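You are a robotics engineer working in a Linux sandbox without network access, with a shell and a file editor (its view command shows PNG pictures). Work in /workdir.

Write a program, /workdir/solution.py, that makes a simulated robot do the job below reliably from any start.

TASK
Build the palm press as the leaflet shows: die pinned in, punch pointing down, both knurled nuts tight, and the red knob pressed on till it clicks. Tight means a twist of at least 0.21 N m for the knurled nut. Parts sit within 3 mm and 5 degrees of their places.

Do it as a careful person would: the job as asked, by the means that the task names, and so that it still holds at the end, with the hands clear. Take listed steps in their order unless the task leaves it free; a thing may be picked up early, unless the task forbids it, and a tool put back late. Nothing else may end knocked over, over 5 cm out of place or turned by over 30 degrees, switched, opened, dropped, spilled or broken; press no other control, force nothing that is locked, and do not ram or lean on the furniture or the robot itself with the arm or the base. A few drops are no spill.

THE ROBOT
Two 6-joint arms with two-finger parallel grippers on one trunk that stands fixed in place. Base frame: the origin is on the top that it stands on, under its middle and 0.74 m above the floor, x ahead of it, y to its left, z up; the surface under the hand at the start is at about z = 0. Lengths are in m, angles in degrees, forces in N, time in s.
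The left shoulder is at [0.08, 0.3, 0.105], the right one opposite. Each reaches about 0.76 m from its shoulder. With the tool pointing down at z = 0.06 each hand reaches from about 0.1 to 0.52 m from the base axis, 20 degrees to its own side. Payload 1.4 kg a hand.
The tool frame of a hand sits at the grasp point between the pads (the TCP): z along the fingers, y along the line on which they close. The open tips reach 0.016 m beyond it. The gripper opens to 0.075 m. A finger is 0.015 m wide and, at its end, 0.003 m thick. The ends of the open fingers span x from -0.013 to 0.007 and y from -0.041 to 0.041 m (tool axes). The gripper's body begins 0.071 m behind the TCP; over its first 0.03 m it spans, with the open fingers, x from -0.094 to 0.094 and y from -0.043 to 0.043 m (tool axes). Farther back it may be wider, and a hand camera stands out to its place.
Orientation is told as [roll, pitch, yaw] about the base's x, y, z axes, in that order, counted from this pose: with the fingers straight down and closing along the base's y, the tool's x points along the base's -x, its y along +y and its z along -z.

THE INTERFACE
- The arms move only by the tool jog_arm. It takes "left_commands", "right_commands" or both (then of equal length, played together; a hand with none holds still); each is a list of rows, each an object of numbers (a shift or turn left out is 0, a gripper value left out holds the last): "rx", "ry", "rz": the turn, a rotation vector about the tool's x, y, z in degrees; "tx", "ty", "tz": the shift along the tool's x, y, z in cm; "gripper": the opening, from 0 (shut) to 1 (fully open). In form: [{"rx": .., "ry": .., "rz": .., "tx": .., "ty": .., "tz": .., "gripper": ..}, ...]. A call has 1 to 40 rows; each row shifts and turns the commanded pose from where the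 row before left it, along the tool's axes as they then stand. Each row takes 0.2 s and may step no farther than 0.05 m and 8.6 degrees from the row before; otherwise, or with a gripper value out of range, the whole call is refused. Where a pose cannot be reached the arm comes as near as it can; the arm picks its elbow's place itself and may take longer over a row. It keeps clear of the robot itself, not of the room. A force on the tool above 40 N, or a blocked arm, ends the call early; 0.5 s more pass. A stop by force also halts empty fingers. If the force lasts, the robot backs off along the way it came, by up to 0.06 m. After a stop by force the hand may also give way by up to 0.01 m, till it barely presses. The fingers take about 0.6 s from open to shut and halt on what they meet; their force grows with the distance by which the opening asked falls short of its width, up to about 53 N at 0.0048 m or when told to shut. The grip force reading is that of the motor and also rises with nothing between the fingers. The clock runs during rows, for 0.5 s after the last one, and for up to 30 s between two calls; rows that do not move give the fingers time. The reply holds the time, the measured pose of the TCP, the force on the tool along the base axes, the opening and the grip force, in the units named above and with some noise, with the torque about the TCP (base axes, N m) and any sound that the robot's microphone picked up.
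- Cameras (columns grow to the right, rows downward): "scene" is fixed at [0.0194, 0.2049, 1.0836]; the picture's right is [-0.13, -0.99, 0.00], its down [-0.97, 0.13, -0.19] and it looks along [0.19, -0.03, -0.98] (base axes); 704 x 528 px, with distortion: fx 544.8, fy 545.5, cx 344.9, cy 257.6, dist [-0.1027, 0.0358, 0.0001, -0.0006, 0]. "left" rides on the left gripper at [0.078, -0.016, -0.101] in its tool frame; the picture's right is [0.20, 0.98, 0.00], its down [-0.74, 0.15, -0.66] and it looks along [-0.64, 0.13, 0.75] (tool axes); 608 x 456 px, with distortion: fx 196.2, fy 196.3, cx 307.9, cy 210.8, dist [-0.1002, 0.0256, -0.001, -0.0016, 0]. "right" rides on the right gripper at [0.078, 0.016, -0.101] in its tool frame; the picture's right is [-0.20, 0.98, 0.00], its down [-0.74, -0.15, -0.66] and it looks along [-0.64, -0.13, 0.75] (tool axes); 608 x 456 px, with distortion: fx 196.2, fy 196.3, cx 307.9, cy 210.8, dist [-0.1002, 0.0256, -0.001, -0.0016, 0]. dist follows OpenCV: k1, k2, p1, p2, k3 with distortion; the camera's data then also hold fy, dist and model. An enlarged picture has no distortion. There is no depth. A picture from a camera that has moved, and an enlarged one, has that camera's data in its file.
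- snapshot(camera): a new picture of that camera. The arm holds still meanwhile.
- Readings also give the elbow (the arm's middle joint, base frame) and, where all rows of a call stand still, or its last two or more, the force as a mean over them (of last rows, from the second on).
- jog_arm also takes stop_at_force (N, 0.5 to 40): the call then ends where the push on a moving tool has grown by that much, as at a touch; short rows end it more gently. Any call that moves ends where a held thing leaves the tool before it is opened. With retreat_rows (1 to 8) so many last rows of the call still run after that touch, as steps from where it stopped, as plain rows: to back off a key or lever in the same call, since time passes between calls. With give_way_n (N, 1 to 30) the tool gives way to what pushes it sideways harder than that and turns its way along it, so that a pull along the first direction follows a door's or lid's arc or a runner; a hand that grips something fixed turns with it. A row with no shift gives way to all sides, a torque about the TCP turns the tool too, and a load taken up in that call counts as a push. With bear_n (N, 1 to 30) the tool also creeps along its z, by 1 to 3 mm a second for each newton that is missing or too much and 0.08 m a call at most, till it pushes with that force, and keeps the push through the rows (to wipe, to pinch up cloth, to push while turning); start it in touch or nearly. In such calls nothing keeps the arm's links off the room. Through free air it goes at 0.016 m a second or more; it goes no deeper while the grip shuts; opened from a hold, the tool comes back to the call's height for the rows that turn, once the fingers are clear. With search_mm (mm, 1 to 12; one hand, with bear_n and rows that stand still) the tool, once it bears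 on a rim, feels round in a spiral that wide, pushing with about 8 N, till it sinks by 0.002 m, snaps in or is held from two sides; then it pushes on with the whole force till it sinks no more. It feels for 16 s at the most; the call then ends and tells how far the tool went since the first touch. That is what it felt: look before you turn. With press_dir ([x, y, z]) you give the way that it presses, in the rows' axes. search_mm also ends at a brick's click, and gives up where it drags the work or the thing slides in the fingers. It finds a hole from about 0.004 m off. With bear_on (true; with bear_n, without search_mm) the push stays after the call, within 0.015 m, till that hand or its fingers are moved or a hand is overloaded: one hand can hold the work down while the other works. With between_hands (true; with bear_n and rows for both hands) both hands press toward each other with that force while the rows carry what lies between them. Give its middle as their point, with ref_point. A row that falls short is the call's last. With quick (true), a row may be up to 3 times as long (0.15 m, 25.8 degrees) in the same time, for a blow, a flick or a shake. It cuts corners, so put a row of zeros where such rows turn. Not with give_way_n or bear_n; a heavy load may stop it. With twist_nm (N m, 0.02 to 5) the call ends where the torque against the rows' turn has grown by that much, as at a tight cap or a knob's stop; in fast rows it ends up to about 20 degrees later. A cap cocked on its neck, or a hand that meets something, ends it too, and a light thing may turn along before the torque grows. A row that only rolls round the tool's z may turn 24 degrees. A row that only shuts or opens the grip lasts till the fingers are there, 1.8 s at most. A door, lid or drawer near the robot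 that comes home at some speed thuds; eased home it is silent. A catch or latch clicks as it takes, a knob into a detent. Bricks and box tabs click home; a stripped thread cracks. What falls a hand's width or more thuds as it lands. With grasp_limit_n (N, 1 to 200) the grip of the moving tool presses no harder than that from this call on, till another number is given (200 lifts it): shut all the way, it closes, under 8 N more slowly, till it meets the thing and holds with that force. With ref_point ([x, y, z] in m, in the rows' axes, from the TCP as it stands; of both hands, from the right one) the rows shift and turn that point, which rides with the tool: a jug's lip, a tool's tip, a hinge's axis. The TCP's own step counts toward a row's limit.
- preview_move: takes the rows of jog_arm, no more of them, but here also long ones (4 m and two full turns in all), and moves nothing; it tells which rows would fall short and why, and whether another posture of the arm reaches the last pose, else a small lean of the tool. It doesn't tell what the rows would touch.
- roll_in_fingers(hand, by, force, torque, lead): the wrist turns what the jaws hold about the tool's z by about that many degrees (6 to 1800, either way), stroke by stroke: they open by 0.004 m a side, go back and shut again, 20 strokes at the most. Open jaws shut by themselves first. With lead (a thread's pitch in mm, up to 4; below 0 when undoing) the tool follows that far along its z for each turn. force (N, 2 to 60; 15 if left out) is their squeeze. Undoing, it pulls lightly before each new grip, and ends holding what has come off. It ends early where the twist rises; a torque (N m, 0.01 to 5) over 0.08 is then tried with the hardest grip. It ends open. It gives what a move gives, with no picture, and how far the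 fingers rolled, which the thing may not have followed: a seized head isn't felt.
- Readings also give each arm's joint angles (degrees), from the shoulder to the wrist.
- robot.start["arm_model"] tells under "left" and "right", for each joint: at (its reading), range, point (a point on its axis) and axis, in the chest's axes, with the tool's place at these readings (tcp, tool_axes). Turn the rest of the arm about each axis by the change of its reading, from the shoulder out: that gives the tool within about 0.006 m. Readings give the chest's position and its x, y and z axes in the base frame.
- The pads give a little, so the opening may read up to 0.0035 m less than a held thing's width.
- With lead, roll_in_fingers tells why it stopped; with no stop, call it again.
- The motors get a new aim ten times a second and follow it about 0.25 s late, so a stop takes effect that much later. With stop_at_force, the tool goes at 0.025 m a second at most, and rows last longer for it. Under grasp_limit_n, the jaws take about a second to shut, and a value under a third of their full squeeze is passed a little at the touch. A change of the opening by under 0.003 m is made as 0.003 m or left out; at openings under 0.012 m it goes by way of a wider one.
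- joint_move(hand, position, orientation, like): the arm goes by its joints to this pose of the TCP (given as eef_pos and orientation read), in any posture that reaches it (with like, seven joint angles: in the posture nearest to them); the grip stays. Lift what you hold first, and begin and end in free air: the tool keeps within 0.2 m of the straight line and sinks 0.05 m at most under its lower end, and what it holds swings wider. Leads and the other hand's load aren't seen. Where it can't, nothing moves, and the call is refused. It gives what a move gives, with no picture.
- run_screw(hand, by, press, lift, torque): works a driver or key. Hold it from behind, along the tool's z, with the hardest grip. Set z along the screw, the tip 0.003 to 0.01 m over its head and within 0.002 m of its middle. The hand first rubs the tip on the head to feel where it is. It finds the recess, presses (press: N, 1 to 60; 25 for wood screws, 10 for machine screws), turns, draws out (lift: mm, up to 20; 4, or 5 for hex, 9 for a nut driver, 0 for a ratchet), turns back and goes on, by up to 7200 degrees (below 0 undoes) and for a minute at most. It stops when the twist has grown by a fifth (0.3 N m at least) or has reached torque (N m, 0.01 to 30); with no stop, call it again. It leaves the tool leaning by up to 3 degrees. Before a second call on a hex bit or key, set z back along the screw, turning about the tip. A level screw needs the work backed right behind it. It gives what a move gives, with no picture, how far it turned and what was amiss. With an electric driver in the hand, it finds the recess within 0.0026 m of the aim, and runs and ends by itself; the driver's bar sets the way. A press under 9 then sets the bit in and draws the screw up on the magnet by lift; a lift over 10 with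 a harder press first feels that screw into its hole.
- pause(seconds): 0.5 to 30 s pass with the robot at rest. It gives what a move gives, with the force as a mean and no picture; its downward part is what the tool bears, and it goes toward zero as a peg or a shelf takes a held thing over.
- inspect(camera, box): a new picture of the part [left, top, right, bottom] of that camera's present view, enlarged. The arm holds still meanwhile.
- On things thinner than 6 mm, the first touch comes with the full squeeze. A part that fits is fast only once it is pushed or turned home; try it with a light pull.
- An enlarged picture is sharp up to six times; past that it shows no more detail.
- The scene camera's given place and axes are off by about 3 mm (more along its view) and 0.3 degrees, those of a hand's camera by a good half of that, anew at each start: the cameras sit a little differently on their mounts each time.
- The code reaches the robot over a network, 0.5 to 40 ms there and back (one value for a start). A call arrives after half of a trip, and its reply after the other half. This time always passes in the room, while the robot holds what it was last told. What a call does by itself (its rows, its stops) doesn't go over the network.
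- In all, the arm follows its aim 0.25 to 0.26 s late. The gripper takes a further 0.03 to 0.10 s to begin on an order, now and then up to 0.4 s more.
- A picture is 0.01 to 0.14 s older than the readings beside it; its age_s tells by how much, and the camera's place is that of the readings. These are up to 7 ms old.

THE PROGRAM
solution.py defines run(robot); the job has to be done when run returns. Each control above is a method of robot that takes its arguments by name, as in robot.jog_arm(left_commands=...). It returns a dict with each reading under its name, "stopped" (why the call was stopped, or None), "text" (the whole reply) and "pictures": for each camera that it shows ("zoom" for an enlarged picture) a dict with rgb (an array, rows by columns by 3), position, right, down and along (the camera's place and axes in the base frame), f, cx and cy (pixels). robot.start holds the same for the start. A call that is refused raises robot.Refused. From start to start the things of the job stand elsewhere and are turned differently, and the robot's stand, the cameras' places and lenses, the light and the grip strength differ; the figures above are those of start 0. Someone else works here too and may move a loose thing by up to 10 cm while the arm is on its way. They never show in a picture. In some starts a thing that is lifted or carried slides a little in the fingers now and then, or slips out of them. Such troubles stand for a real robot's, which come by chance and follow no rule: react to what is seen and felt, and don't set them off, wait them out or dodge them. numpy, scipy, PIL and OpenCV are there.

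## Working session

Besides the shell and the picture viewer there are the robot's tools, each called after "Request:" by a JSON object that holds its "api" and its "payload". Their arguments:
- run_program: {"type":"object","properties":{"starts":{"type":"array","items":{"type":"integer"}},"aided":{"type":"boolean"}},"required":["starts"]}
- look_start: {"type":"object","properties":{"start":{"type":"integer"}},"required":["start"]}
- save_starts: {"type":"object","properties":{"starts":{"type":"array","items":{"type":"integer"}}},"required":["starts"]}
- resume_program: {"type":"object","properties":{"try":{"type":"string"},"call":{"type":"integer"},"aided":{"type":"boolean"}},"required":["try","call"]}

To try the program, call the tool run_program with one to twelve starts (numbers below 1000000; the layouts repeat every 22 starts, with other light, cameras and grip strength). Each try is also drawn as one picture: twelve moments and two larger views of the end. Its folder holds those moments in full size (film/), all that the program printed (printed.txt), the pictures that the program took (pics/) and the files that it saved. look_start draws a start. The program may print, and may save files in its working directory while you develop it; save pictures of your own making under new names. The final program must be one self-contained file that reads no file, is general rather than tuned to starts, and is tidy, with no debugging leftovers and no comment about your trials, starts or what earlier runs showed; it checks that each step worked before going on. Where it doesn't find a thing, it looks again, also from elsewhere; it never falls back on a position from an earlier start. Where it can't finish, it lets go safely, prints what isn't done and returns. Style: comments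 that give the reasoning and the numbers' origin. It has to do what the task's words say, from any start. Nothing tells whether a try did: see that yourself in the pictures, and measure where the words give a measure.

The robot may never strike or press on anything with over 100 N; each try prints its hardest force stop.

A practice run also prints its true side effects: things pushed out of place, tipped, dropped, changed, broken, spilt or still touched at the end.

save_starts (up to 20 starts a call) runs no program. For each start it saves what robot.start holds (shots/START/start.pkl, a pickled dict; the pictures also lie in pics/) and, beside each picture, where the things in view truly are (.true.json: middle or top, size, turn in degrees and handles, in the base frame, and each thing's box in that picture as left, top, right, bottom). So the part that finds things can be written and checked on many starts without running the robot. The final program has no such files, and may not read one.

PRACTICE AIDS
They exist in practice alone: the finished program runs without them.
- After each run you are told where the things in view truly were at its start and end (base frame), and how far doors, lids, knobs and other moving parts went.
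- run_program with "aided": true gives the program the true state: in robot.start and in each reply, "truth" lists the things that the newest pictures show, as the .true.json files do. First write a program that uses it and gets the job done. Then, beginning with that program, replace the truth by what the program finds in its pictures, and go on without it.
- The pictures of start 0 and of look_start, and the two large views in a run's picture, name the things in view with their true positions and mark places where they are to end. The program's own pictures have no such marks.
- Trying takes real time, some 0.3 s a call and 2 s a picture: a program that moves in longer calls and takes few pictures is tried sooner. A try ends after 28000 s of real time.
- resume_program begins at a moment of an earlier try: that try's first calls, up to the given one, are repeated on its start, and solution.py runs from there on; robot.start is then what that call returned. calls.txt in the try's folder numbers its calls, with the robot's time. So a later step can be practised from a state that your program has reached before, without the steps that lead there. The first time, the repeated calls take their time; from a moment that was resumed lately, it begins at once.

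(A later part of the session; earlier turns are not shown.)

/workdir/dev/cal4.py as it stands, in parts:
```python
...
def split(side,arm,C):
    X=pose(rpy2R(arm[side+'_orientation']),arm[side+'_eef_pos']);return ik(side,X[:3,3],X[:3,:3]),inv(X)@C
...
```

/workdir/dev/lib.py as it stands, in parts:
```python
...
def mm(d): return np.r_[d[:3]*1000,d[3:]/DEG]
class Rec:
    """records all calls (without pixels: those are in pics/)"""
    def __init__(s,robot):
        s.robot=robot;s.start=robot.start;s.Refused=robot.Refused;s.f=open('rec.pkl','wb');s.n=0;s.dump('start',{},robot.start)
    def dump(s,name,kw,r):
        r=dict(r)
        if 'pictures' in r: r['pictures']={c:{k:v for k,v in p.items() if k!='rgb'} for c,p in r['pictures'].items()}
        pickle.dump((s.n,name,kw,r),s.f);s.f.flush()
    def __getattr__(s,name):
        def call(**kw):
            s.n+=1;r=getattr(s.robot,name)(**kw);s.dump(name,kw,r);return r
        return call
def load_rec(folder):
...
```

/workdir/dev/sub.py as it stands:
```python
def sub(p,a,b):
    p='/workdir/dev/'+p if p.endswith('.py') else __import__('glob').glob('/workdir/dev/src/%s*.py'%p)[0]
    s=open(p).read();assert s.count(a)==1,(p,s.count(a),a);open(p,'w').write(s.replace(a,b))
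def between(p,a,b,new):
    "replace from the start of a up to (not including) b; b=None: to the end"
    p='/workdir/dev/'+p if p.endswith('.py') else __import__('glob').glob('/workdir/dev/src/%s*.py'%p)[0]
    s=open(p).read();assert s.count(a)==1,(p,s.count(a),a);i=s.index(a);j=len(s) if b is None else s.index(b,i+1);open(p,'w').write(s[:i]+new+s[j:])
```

```bash
cd /workdir/dev; grep -v " base#" ../runs/027_start32/log.txt | cut -c1-200
```

```text
4 guess#1 press base n=30 best=[('press base', 1.33), ('press base', 1.33), ('press base', 1.33)] at=[284.28 -98.58  75.3 ]
5 guess#2  n=8 best=[] at=[ 416.4 -373.    75.3]
23 leaflet  merit=0.66 at=[400.    60.   133.11] yaw=-30.00
42 leaflet  merit=0.90 at=[576.   -70.   133.11] yaw=3.00
42 leaflet#19 leaflet at=[579.06 -70.98 133.13]
45 guess#20 knob n=32 best=[('knob', 1.8), ('knob', 1.21)] at=[ 195.59 -500.51   17.5 ]
46 guess#21 die pin n=32 best=[('die pin', 1.04), ('die pin', 0.87), ('die pin', 0.83)] at=[ 254.77 -459.75   17.5 ]
47 guess#22 die pin n=4 best=[('die pin', 1.03)] at=[ 187.49 -498.2     7.76]
48 guess#23 spacer n=95 best=[('spacer', 1.06), ('spacer', 1.05), ('spacer', 1.02), ('knurled nut', 0.95)] at=[645.02 281.67  19.  ]
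49 guess#24 ram plate n=136 best=[('ram plate', 1.0), ('ram plate', 0.97), ('ram plate', 0.91), ('spacer', 0.6)] at=[417.62  46.03  19.  ]
50 guess#25 ram plate n=84 best=[('ram plate', 0.99), ('ram plate', 0.82), ('ram plate', 0.75)] at=[644.76 271.77  19.  ]
51 guess#26 knurled nut n=75 best=[('knurled nut', 0.81), ('ram plate', 0.56), ('ram plate', 0.0), ('ram plate', 0.0)] at=[494.06 -16.18  16.  ]
52 guess#27 knurled nut n=66 best=[('knurled nut', 1.2), ('knurled nut', 0.75), ('knurled nut', 0.71), ('spacer', 0.67)] at=[ 497.44 -175.48   16.  ]
53 guess#28 ram plate n=66 best=[('ram plate', 0.11)] at=[ 497.44 -175.48   16.  ]
54 guess#29 spacer n=63 best=[('spacer', 1.18), ('spacer', 1.17), ('spacer', 1.01), ('knurled nut', 1.01)] at=[427.36 157.18  14.  ]
55 guess#30 spacer n=63 best=[('spacer', 1.53), ('spacer', 0.99), ('spacer', 0.99), ('knurled nut', 0.88)] at=[ 383.76 -187.98   14.  ]
56 guess#31 spacer n=63 best=[('spacer', 1.34), ('spacer', 1.31), ('spacer', 1.05), ('knurled nut', 0.85)] at=[668.78 511.99  14.  ]
57 guess#32 spacer n=63 best=[('spacer', 0.72), ('spacer', 0.69), ('spacer', 0.57), ('knurled nut', 0.56)] at=[ 258.28 -431.75   14.  ]
58 guess#33  n=4 best=[] at=[669.56 524.53  14.52]
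59 guess#34 knurled nut n=4 best=[('knurled nut', 1.4), ('knurled nut', 1.22), ('knurled nut', 0.74)] at=[386.27 -71.18  14.52]
60 guess#35 knurled nut n=4 best=[('knurled nut', 0.7), ('knurled nut', 0.55)] at=[386.27 -71.18  14.52]
61 guess#36  n=2 best=[] at=[410.96 149.67  14.52]
62 guess#37 die n=170 best=[('die', 0.89), ('die', 0.88), ('pin block', 0.85), ('pin block', 0.84)] at=[531.81 587.77   9.85]
63 guess#38 die n=211 best=[('die', 1.85), ('die', 1.83), ('die', 1.67)] at=[98.09 66.62  9.85]
64 guess#39 wooden rest n=240 best=[('wooden rest', 1.27), ('wooden rest', 1.23), ('wooden rest', 1.11), ('spring', 1.02)] at=[391.8  169.27   9.85]
65 guess#40 spring n=217 best=[('spring', 1.69), ('collar', 1.54), ('spring', 1.49), ('spring', 1.49)] at=[467.38 -68.88   9.85]
66 guess#41 spring n=213 best=[('spring', 1.62), ('collar', 1.48), ('spring', 1.45), ('spring', 1.44)] at=[425.47 318.7    9.85]
67 guess#42 spring n=212 best=[('spring', 1.0), ('spring', 0.9), ('spring', 0.87), ('die', 0.81)] at=[385.55 156.76   9.85]
68 guess#43 collar n=212 best=[('collar', 0.98), ('collar', 0.98), ('spring', 0.78), ('spring', 0.78)] at=[120.74  52.09   9.85]
69 guess#44 collar n=152 best=[('collar', 1.65), ('spring', 1.24), ('collar', 0.92), ('collar', 0.92)] at=[203.98 121.49  34.  ]
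70 guess#45 collar n=150 best=[('collar', 1.68), ('spring', 1.21), ('collar', 0.84), ('collar', 0.83)] at=[ 99.02 194.39  34.  ]
71 guess#46 push rod n=31 best=[('push rod', 1.0), ('push rod', 0.87), ('push rod', 0.75)] at=[334.8  -36.18  42.5 ]
72 guess#47 push rod n=31 best=[('push rod', 0.71), ('push rod', 0.51), ('push rod', 0.51)] at=[339.25 259.12  42.5 ]
73 guess#48 push rod n=31 best=[('push rod', 1.14), ('push rod', 0.7), ('push rod', 0.69)] at=[367.74 -33.28  42.5 ]
74 guess#49 push rod n=31 best=[('push rod', 0.93), ('push rod', 0.7), ('push rod', 0.69)] at=[367.74 -33.28  42.5 ]
74 lookout  side=right q=[66.  8. 70. 84. 90. 99.] gain=165 of=480
77 guess#50 crosshead n=30 best=[('crosshead', 1.78), ('crosshead', 1.77), ('crosshead', 0.79)] at=[ 405.5  -372.08    6.  ]
78 guess#51 die pin n=32 best=[('die pin', 1.58), ('die pin', 1.01), ('die pin', 0.92)] at=[ 250.99 -450.7    17.5 ]
79 guess#52 ram plate n=134 best=[('ram plate', 0.77), ('knurled nut', 0.58), ('ram plate', 0.56), ('knurled nut', 0.49)] at=[ 497.82 -522.62   19.  ]
80 guess#53 spacer n=77 best=[('spacer', 0.76), ('spacer', 0.75), ('spacer', 0.74), ('knurled nut', 0.74)] at=[ 645.58 -369.43   19.  ]
81 guess#54 spacer n=63 best=[('spacer', 0.76), ('spacer', 0.75), ('spacer', 0.74), ('knurled nut', 0.68)] at=[ 158.83 -545.95   14.  ]
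82 guess#55 knurled nut n=63 best=[('knurled nut', 0.97), ('knurled nut', 0.57), ('knurled nut', 0.54)] at=[ 505.81 -257.18   14.  ]
83 guess#56 spacer n=63 best=[('spacer', 1.69)] at=[ 309.52 -277.77   14.  ]
84 guess#57 roll n=151 best=[('roll', 1.85), ('spool', 1.22)] at=[ 614.75 -518.11    9.85]
85 guess#58 pin block n=211 best=[('pin block', 1.92), ('pin block', 1.91), ('wooden rest', 1.12)] at=[ 222.17 -299.8     9.85]
86 guess#59 die n=163 best=[('die', 1.24), ('push rod', 0.63), ('die', 0.33)] at=[ 559.63 -478.7     9.85]
87 guess#60 push rod n=163 best=[('push rod', 0.62)] at=[ 559.63 -478.7     9.85]
87 lookout  side=right q=[-28. -26. 103.  84.  90.  44.] gain=116 of=310
91 guess#61 spacer n=101 best=[('spacer', 0.88), ('spacer', 0.87), ('ram plate', 0.46), ('knurled nut', 0.43)] at=[-18.19 553.5   19.  ]
92 guess#62 pin block n=79 best=[('pin block', 0.87), ('pin block', 0.74), ('roll', 0.58), ('spool', 0.56)] at=[459.93 568.57  34.  ]
93 guess#63 pin block n=162 best=[('pin block', 0.93), ('pin block', 0.51), ('roll', 0.48), ('die', 0.45)] at=[177.85 590.5    9.85]
93 lookout  side=left q=[-49. -21. 105.  84.  90.  48.] gain=79 of=189
96 guess#64 ram plate n=113 best=[('ram plate', 0.81), ('knurled nut', 0.79), ('ram plate', 0.78), ('ram plate', 0.73)] at=[ 484.04 -196.04   19.  ]
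97 guess#65 ram plate n=114 best=[('ram plate', 1.03), ('ram plate', 0.98), ('ram plate', 0.91), ('spacer', 0.76)] at=[419.75  80.74  19.  ]
98 guess#66 spacer n=70 best=[('spacer', 0.81), ('spacer', 0.81), ('spacer', 0.68), ('ram plate', 0.65)] at=[ 659.72 -387.22   16.  ]
99 guess#67 spacer n=63 best=[('spacer', 1.87), ('spacer', 1.85), ('spacer', 1.83), ('knurled nut', 1.62)] at=[496.07  82.7   14.  ]
100 guess#68 spacer n=63 best=[('spacer', 0.82), ('knurled nut', 0.72), ('spacer', 0.72), ('knurled nut', 0.7)] at=[496.07  82.7   14.  ]
101 guess#69 knurled nut n=8 best=[('knurled nut', 0.85), ('knurled nut', 0.8), ('knurled nut', 0.48)] at=[446.67 176.74  14.52]
102 guess#70 pin block n=236 best=[('pin block', 0.8), ('pin block', 0.79), ('spring', 0.65), ('spring', 0.65)] at=[175.37 584.3    9.85]
103 guess#71 wooden rest n=230 best=[('wooden rest', 1.32), ('wooden rest', 1.3), ('wooden rest', 1.17), ('die', 0.77)] at=[381.8  146.12   9.85]
104 guess#72 wooden rest n=230 best=[('wooden rest', 1.3), ('wooden rest', 1.29), ('wooden rest', 1.24), ('die', 0.62)] at=[381.8  146.12   9.85]
105 guess#73 wooden rest n=230 best=[('wooden rest', 1.47), ('wooden rest', 1.4), ('wooden rest', 1.05), ('die', 0.68)] at=[381.8  146.12   9.85]
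106 guess#74 wooden rest n=230 best=[('wooden rest', 1.39), ('wooden rest', 1.39), ('wooden rest', 1.07), ('die', 0.73)] at=[381.8  146.12   9.85]
107 guess#75 wooden rest n=230 best=[('wooden rest', 1.49), ('wooden rest', 1.49), ('wooden rest', 1.45), ('die', 0.61)] at=[381.8  146.12   9.85]
108 guess#76 wooden rest n=230 best=[('wooden rest', 1.5), ('wooden rest', 1.48), ('wooden rest', 1.34), ('die', 0.75)] at=[381.8  146.12   9.85]
109 guess#77 wooden rest n=230 best=[('wooden rest', 1.43), ('wooden rest', 1.4), ('wooden rest', 1.38), ('die', 0.85)] at=[381.8  146.12   9.85]
110 guess#78 wooden rest n=230 best=[('wooden rest', 1.4), ('wooden rest', 1.36), ('wooden rest', 1.3), ('die', 0.6)] at=[381.8  146.12   9.85]
111 guess#79 wooden rest n=230 best=[('wooden rest', 1.38), ('wooden rest', 1.36), ('wooden rest', 1.18), ('die', 0.63)] at=[381.8  146.12   9.85]
112 guess#80 wooden rest n=230 best=[('wooden rest', 1.39), ('wooden rest', 1.37), ('wooden rest', 1.3), ('die', 0.63)] at=[381.8  146.12   9.85]
113 guess#81 wooden rest n=230 best=[('wooden rest', 1.55), ('wooden rest', 1.45), ('wooden rest', 1.41), ('die', 0.7)] at=[381.8  146.12   9.85]
114 guess#82 wooden rest n=230 best=[('wooden rest', 1.46), ('wooden rest', 1.4), ('wooden rest', 1.39), ('die', 0.77)] at=[381.8  146.12   9.85]
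115 guess#83 wooden rest n=230 best=[('wooden rest', 1.41), ('wooden rest', 1.38), ('wooden rest', 1.37), ('die', 0.76)] at=[381.8  146.12   9.85]
116 guess#84 wooden rest n=230 best=[('wooden rest', 1.47), ('wooden rest', 1.43), ('wooden rest', 1.42), ('die', 0.74)] at=[381.8  146.12   9.85]
117 guess#85 wooden rest n=230 best=[('wooden rest', 1.53), ('wooden rest', 1.5), ('wooden rest', 1.44), ('die', 0.8)] at=[381.8  146.12   9.85]
118 guess#86 wooden rest n=230 best=[('wooden rest', 1.47), ('wooden rest', 1.45), ('wooden rest', 1.31), ('die', 0.83)] at=[381.8  146.12   9.85]
119 guess#87 wooden rest n=230 best=[('wooden rest', 1.48), ('wooden rest', 1.45), ('wooden rest', 1.44), ('die', 0.85)] at=[381.8  146.12   9.85]
120 guess#88 wooden rest n=230 best=[('wooden rest', 1.5), ('wooden rest', 1.46), ('wooden rest', 1.39), ('die', 0.79)] at=[381.8  146.12   9.85]
121 guess#89 wooden rest n=230 best=[('wooden rest', 1.44), ('wooden rest', 1.4), ('wooden rest', 1.34), ('die', 0.74)] at=[381.8  146.12   9.85]
122 guess#90 wooden rest n=230 best=[('wooden rest', 1.44), ('wooden rest', 1.44), ('wooden rest', 1.38), ('die', 0.79)] at=[381.8  146.12   9.85]
123 guess#91 wooden rest n=230 best=[('wooden rest', 1.44), ('wooden rest', 1.4), ('wooden rest', 1.39), ('spring', 0.84)] at=[381.8  146.12   9.85]
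124 guess#92 wooden rest n=230 best=[('wooden rest', 1.49), ('wooden rest', 1.48), ('wooden rest', 1.41), ('spring', 0.88)] at=[381.8  146.12   9.85]
125 guess#93 wooden rest n=230 best=[('wooden rest', 1.47), ('wooden rest', 1.45), ('wooden rest', 1.42), ('spring', 0.8)] at=[381.8  146.12   9.85]
126 guess#94 wooden rest n=230 best=[('wooden rest', 1.51), ('wooden rest', 1.48), ('wooden rest', 1.45), ('spring', 0.83)] at=[381.8  146.12   9.85]
127 guess#95 wooden rest n=230 best=[('wooden rest', 1.48), ('wooden rest', 1.45), ('wooden rest', 1.42), ('spring', 0.7)] at=[381.8  146.12   9.85]
128 guess#96 wooden rest n=230 best=[('wooden rest', 1.51), ('wooden rest', 1.49), ('wooden rest', 1.49), ('die', 0.8)] at=[381.8  146.12   9.85]
129 guess#97 wooden rest n=230 best=[('wooden rest', 1.44), ('wooden rest', 1.43), ('wooden rest', 1.42), ('spring', 0.75)] at=[381.8  146.12   9.85]
130 guess#98 wooden rest n=230 best=[('wooden rest', 1.53), ('wooden rest', 1.45), ('wooden rest', 1.43), ('die', 0.77)] at=[381.8  146.12   9.85]
131 guess#99 wooden rest n=230 best=[('wooden rest', 1.46), ('wooden rest', 1.42), ('wooden rest', 1.39), ('spring', 0.85)] at=[381.8  146.12   9.85]
132 guess#100 wooden rest n=230 best=[('wooden rest', 1.48), ('wooden rest', 1.47), ('wooden rest', 1.46), ('spring', 0.77)] at=[381.8  146.12   9.85]
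133 guess#101 wooden rest n=230 best=[('wooden rest', 1.41), ('wooden rest', 1.4), ('wooden rest', 1.37), ('spring', 0.82)] at=[381.8  146.12   9.85]
134 guess#102 wooden rest n=230 best=[('wooden rest', 1.43), ('wooden rest', 1.42), ('wooden rest', 1.4), ('die', 0.74)] at=[381.8  146.12   9.85]
135 guess#103 wooden rest n=230 best=[('wooden rest', 1.51), ('wooden rest', 1.4), ('wooden rest', 1.38), ('die', 0.78)] at=[381.8  146.12   9.85]
136 guess#104 wooden rest n=230 best=[('wooden rest', 1.43), ('wooden rest', 1.42), ('wooden rest', 1.4), ('die', 0.8)] at=[381.8  146.12   9.85]
137 guess#105 wooden rest n=230 best=[('wooden rest', 1.39), ('wooden rest', 1.37), ('wooden rest', 1.33), ('die', 0.89)] at=[381.8  146.12   9.85]
138 guess#106 die n=195 best=[('die', 0.81), ('spring', 0.76), ('die', 0.73), ('die', 0.73)] at=[ 562.04 -474.87    9.85]
139 guess#107 spring n=218 best=[('spring', 1.07), ('die', 0.88), ('spring', 0.78), ('die', 0.78)] at=[382.69 148.47   9.85]
140 guess#108 collar n=212 best=[('collar', 1.18), ('collar', 1.15), ('spring', 1.15), ('collar', 1.13)] at=[119.7   48.85   9.85]
141 guess#109 spring n=71 best=[('spring', 0.89), ('spring', 0.85), ('push rod', 0.71), ('spring', 0.67)] at=[351.73 134.94  34.  ]
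142 guess#110 push rod n=62 best=[('push rod', 1.17), ('push rod', 1.15), ('push rod', 0.88)] at=[ 265.89 -367.33   10.  ]
143 guess#111 push rod n=62 best=[('push rod', 0.84), ('push rod', 0.82), ('push rod', 0.79)] at=[ 265.89 -367.33   10.  ]
143 lookout  side=left q=[ 73.   8.  71.  84.  90. 111.] gain=42 of=110
147 guess#112 spacer n=110 best=[('spacer', 0.55), ('knurled nut', 0.54), ('knurled nut', 0.53), ('spacer', 0.48)] at=[  -6.63 -514.49   19.  ]
148 guess#113 knurled nut n=63 best=[('knurled nut', 0.49), ('knurled nut', 0.44), ('knurled nut', 0.4), ('spacer', 0.39)] at=[  67.99 -574.18   14.  ]
149 guess#114  n=63 best=[] at=[ 193.2 -590.8   14. ]
149 lookout  side=right q=[-57. -25. 106.  84.  90.  51.] gain=25 of=68
153 guess#115 knurled nut n=63 best=[('knurled nut', 0.54), ('knurled nut', 0.33)] at=[ 50.51 558.32  14.  ]
154 guess#116 spool n=2 best=[('spool', 0.4), ('roll', 0.34)] at=[320.95 518.21  45.  ]
155 guess#117 push rod n=78 best=[('push rod', 0.57), ('spring', 0.52), ('spring', 0.49)] at=[578.64 365.95  34.  ]
156 guess#118 push rod n=45 best=[('push rod', 0.85), ('push rod', 0.81), ('push rod', 0.65)] at=[675.5  414.51  10.69]
157 guess#119 push rod n=31 best=[('push rod', 0.96), ('push rod', 0.89), ('push rod', 0.0)] at=[597.1  512.52  42.5 ]
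157 lookout  side=left q=[-22.  11.  68.  84.  90.  46.] gain=15 of=43
state 158
```

```bash
cd /workdir/dev; python3 - <<'E'
from sub import *
sub('aid.py','''            s.n+=1;r=getattr''','''            if time.time()-s.t0>s.limit or s.n>s.calls: raise Watchdog('WATCHDOG %d calls %d s'%(s.n,time.time()-s.t0))
            s.n+=1;r=getattr''')
sub('aid.py','''class Rec:
    """records all calls (without pixels: those are in pics/)"""
    def __init__(s,robot):
''','''class Watchdog(BaseException): pass
class Rec:
    """records all calls (without pixels: those are in pics/)"""
    def __init__(s,robot,limit=900,calls=1500):
        import signal
        def ring(*a): raise Watchdog('WATCHDOG alarm')
        try: signal.signal(signal.SIGALRM,ring);signal.alarm(limit+60)
        except Exception as e: print('no alarm',e)
        s.t0=time.time();s.limit=limit;s.calls=calls
''')
E
cd ../runs; for d in 027_start30 027_start35; do ls $d/v | sort -n | tail -n +120 | sed "s|^|$d/v/|" | xargs rm -f; ls $d/n | sort -n | tail -n +120 | sed "s|^|$d/n/|" | xargs rm -f; done; ls 027_start32 027_start32/pics | head -40; cat ../dev/mont.py; python3 - <<'E'
import sys;sys.path.insert(0,'/workdir/dev')
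from lib import *
r=load_rec('/workdir/runs/027_start32')
print([ (e[0],list(e[3]['pictures'].values())[0]['file'].split('/')[-1]) for e in r if e[1]=='snapshot'])
E
```

```text
027_start32:
calls.txt
film
film.png
log.txt
n
pics
printed.txt
rec.pkl
solution.py
st
v

027_start32/pics:
000_left.json
000_left.png
000_right.json
000_right.png
000_scene.json
000_scene.png
004_scene.json
004_scene.png
005_zoom.json
005_zoom.png
006_zoom.json
006_zoom.png
009_zoom.json
009_zoom.png
011_zoom.json
011_zoom.png
014_zoom.json
014_zoom.png
016_zoom.json
016_zoom.png
019_zoom.json
019_zoom.png
021_zoom.json
021_zoom.png
024_zoom.json
024_zoom.png
import cv2,numpy as np,sys
def mont(paths,out,cols=3,w=None,label=True):
    ims=[cv2.imread(p) if isinstance(p,str) else p for p in paths]
    if w: ims=[cv2.resize(im,(w,int(im.shape[0]*w/im.shape[1])),interpolation=cv2.INTER_AREA if w<im.shape[1] else cv2.INTER_CUBIC) for im in ims]
    H=max(i.shape[0] for i in ims);W=max(i.shape[1] for i in ims)
    rows=(len(ims)+cols-1)//cols
    o=np.zeros((rows*H,cols*W,3),np.uint8)
    for k,im in enumerate(ims):
        im=im.copy()
        if label and isinstance(paths[k],str): cv2.putText(im,paths[k].split('/')[-1][:-4],(4,14),0,0.5,(255,0,255),1)
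        o[k//cols*H:k//cols*H+im.shape[0],k%cols*W:k%cols*W+im.shape[1]]=im
    cv2.imwrite(out,o)
if __name__=='__main__':
    mont(sys.argv[4:],sys.argv[1],int(sys.argv[2]),int(sys.argv[3]) or None)
[(3, '004_scene.png'), (23, '029_left.png'), (42, '053_right.png'), (44, '056_right.png'), (76, '094_right.png'), (90, '110_left.png'), (95, '116_left.png'), (146, '179_right.png'), (152, '186_left.png')]
```

```bash
cd /workdir/runs/027_start32; python3 ../../dev/mont.py /workdir/view/a.png 3 608 pics/{056_right,094_right,110_left,116_left,179_right,186_left}.png; python3 ../../dev/mont.py /workdir/view/b.png 4 400 n/{021,022,023,024,027,029,031,039,048,059,065,067,071,108,110,034}_guess.jpg
```

```text
(no output)
```

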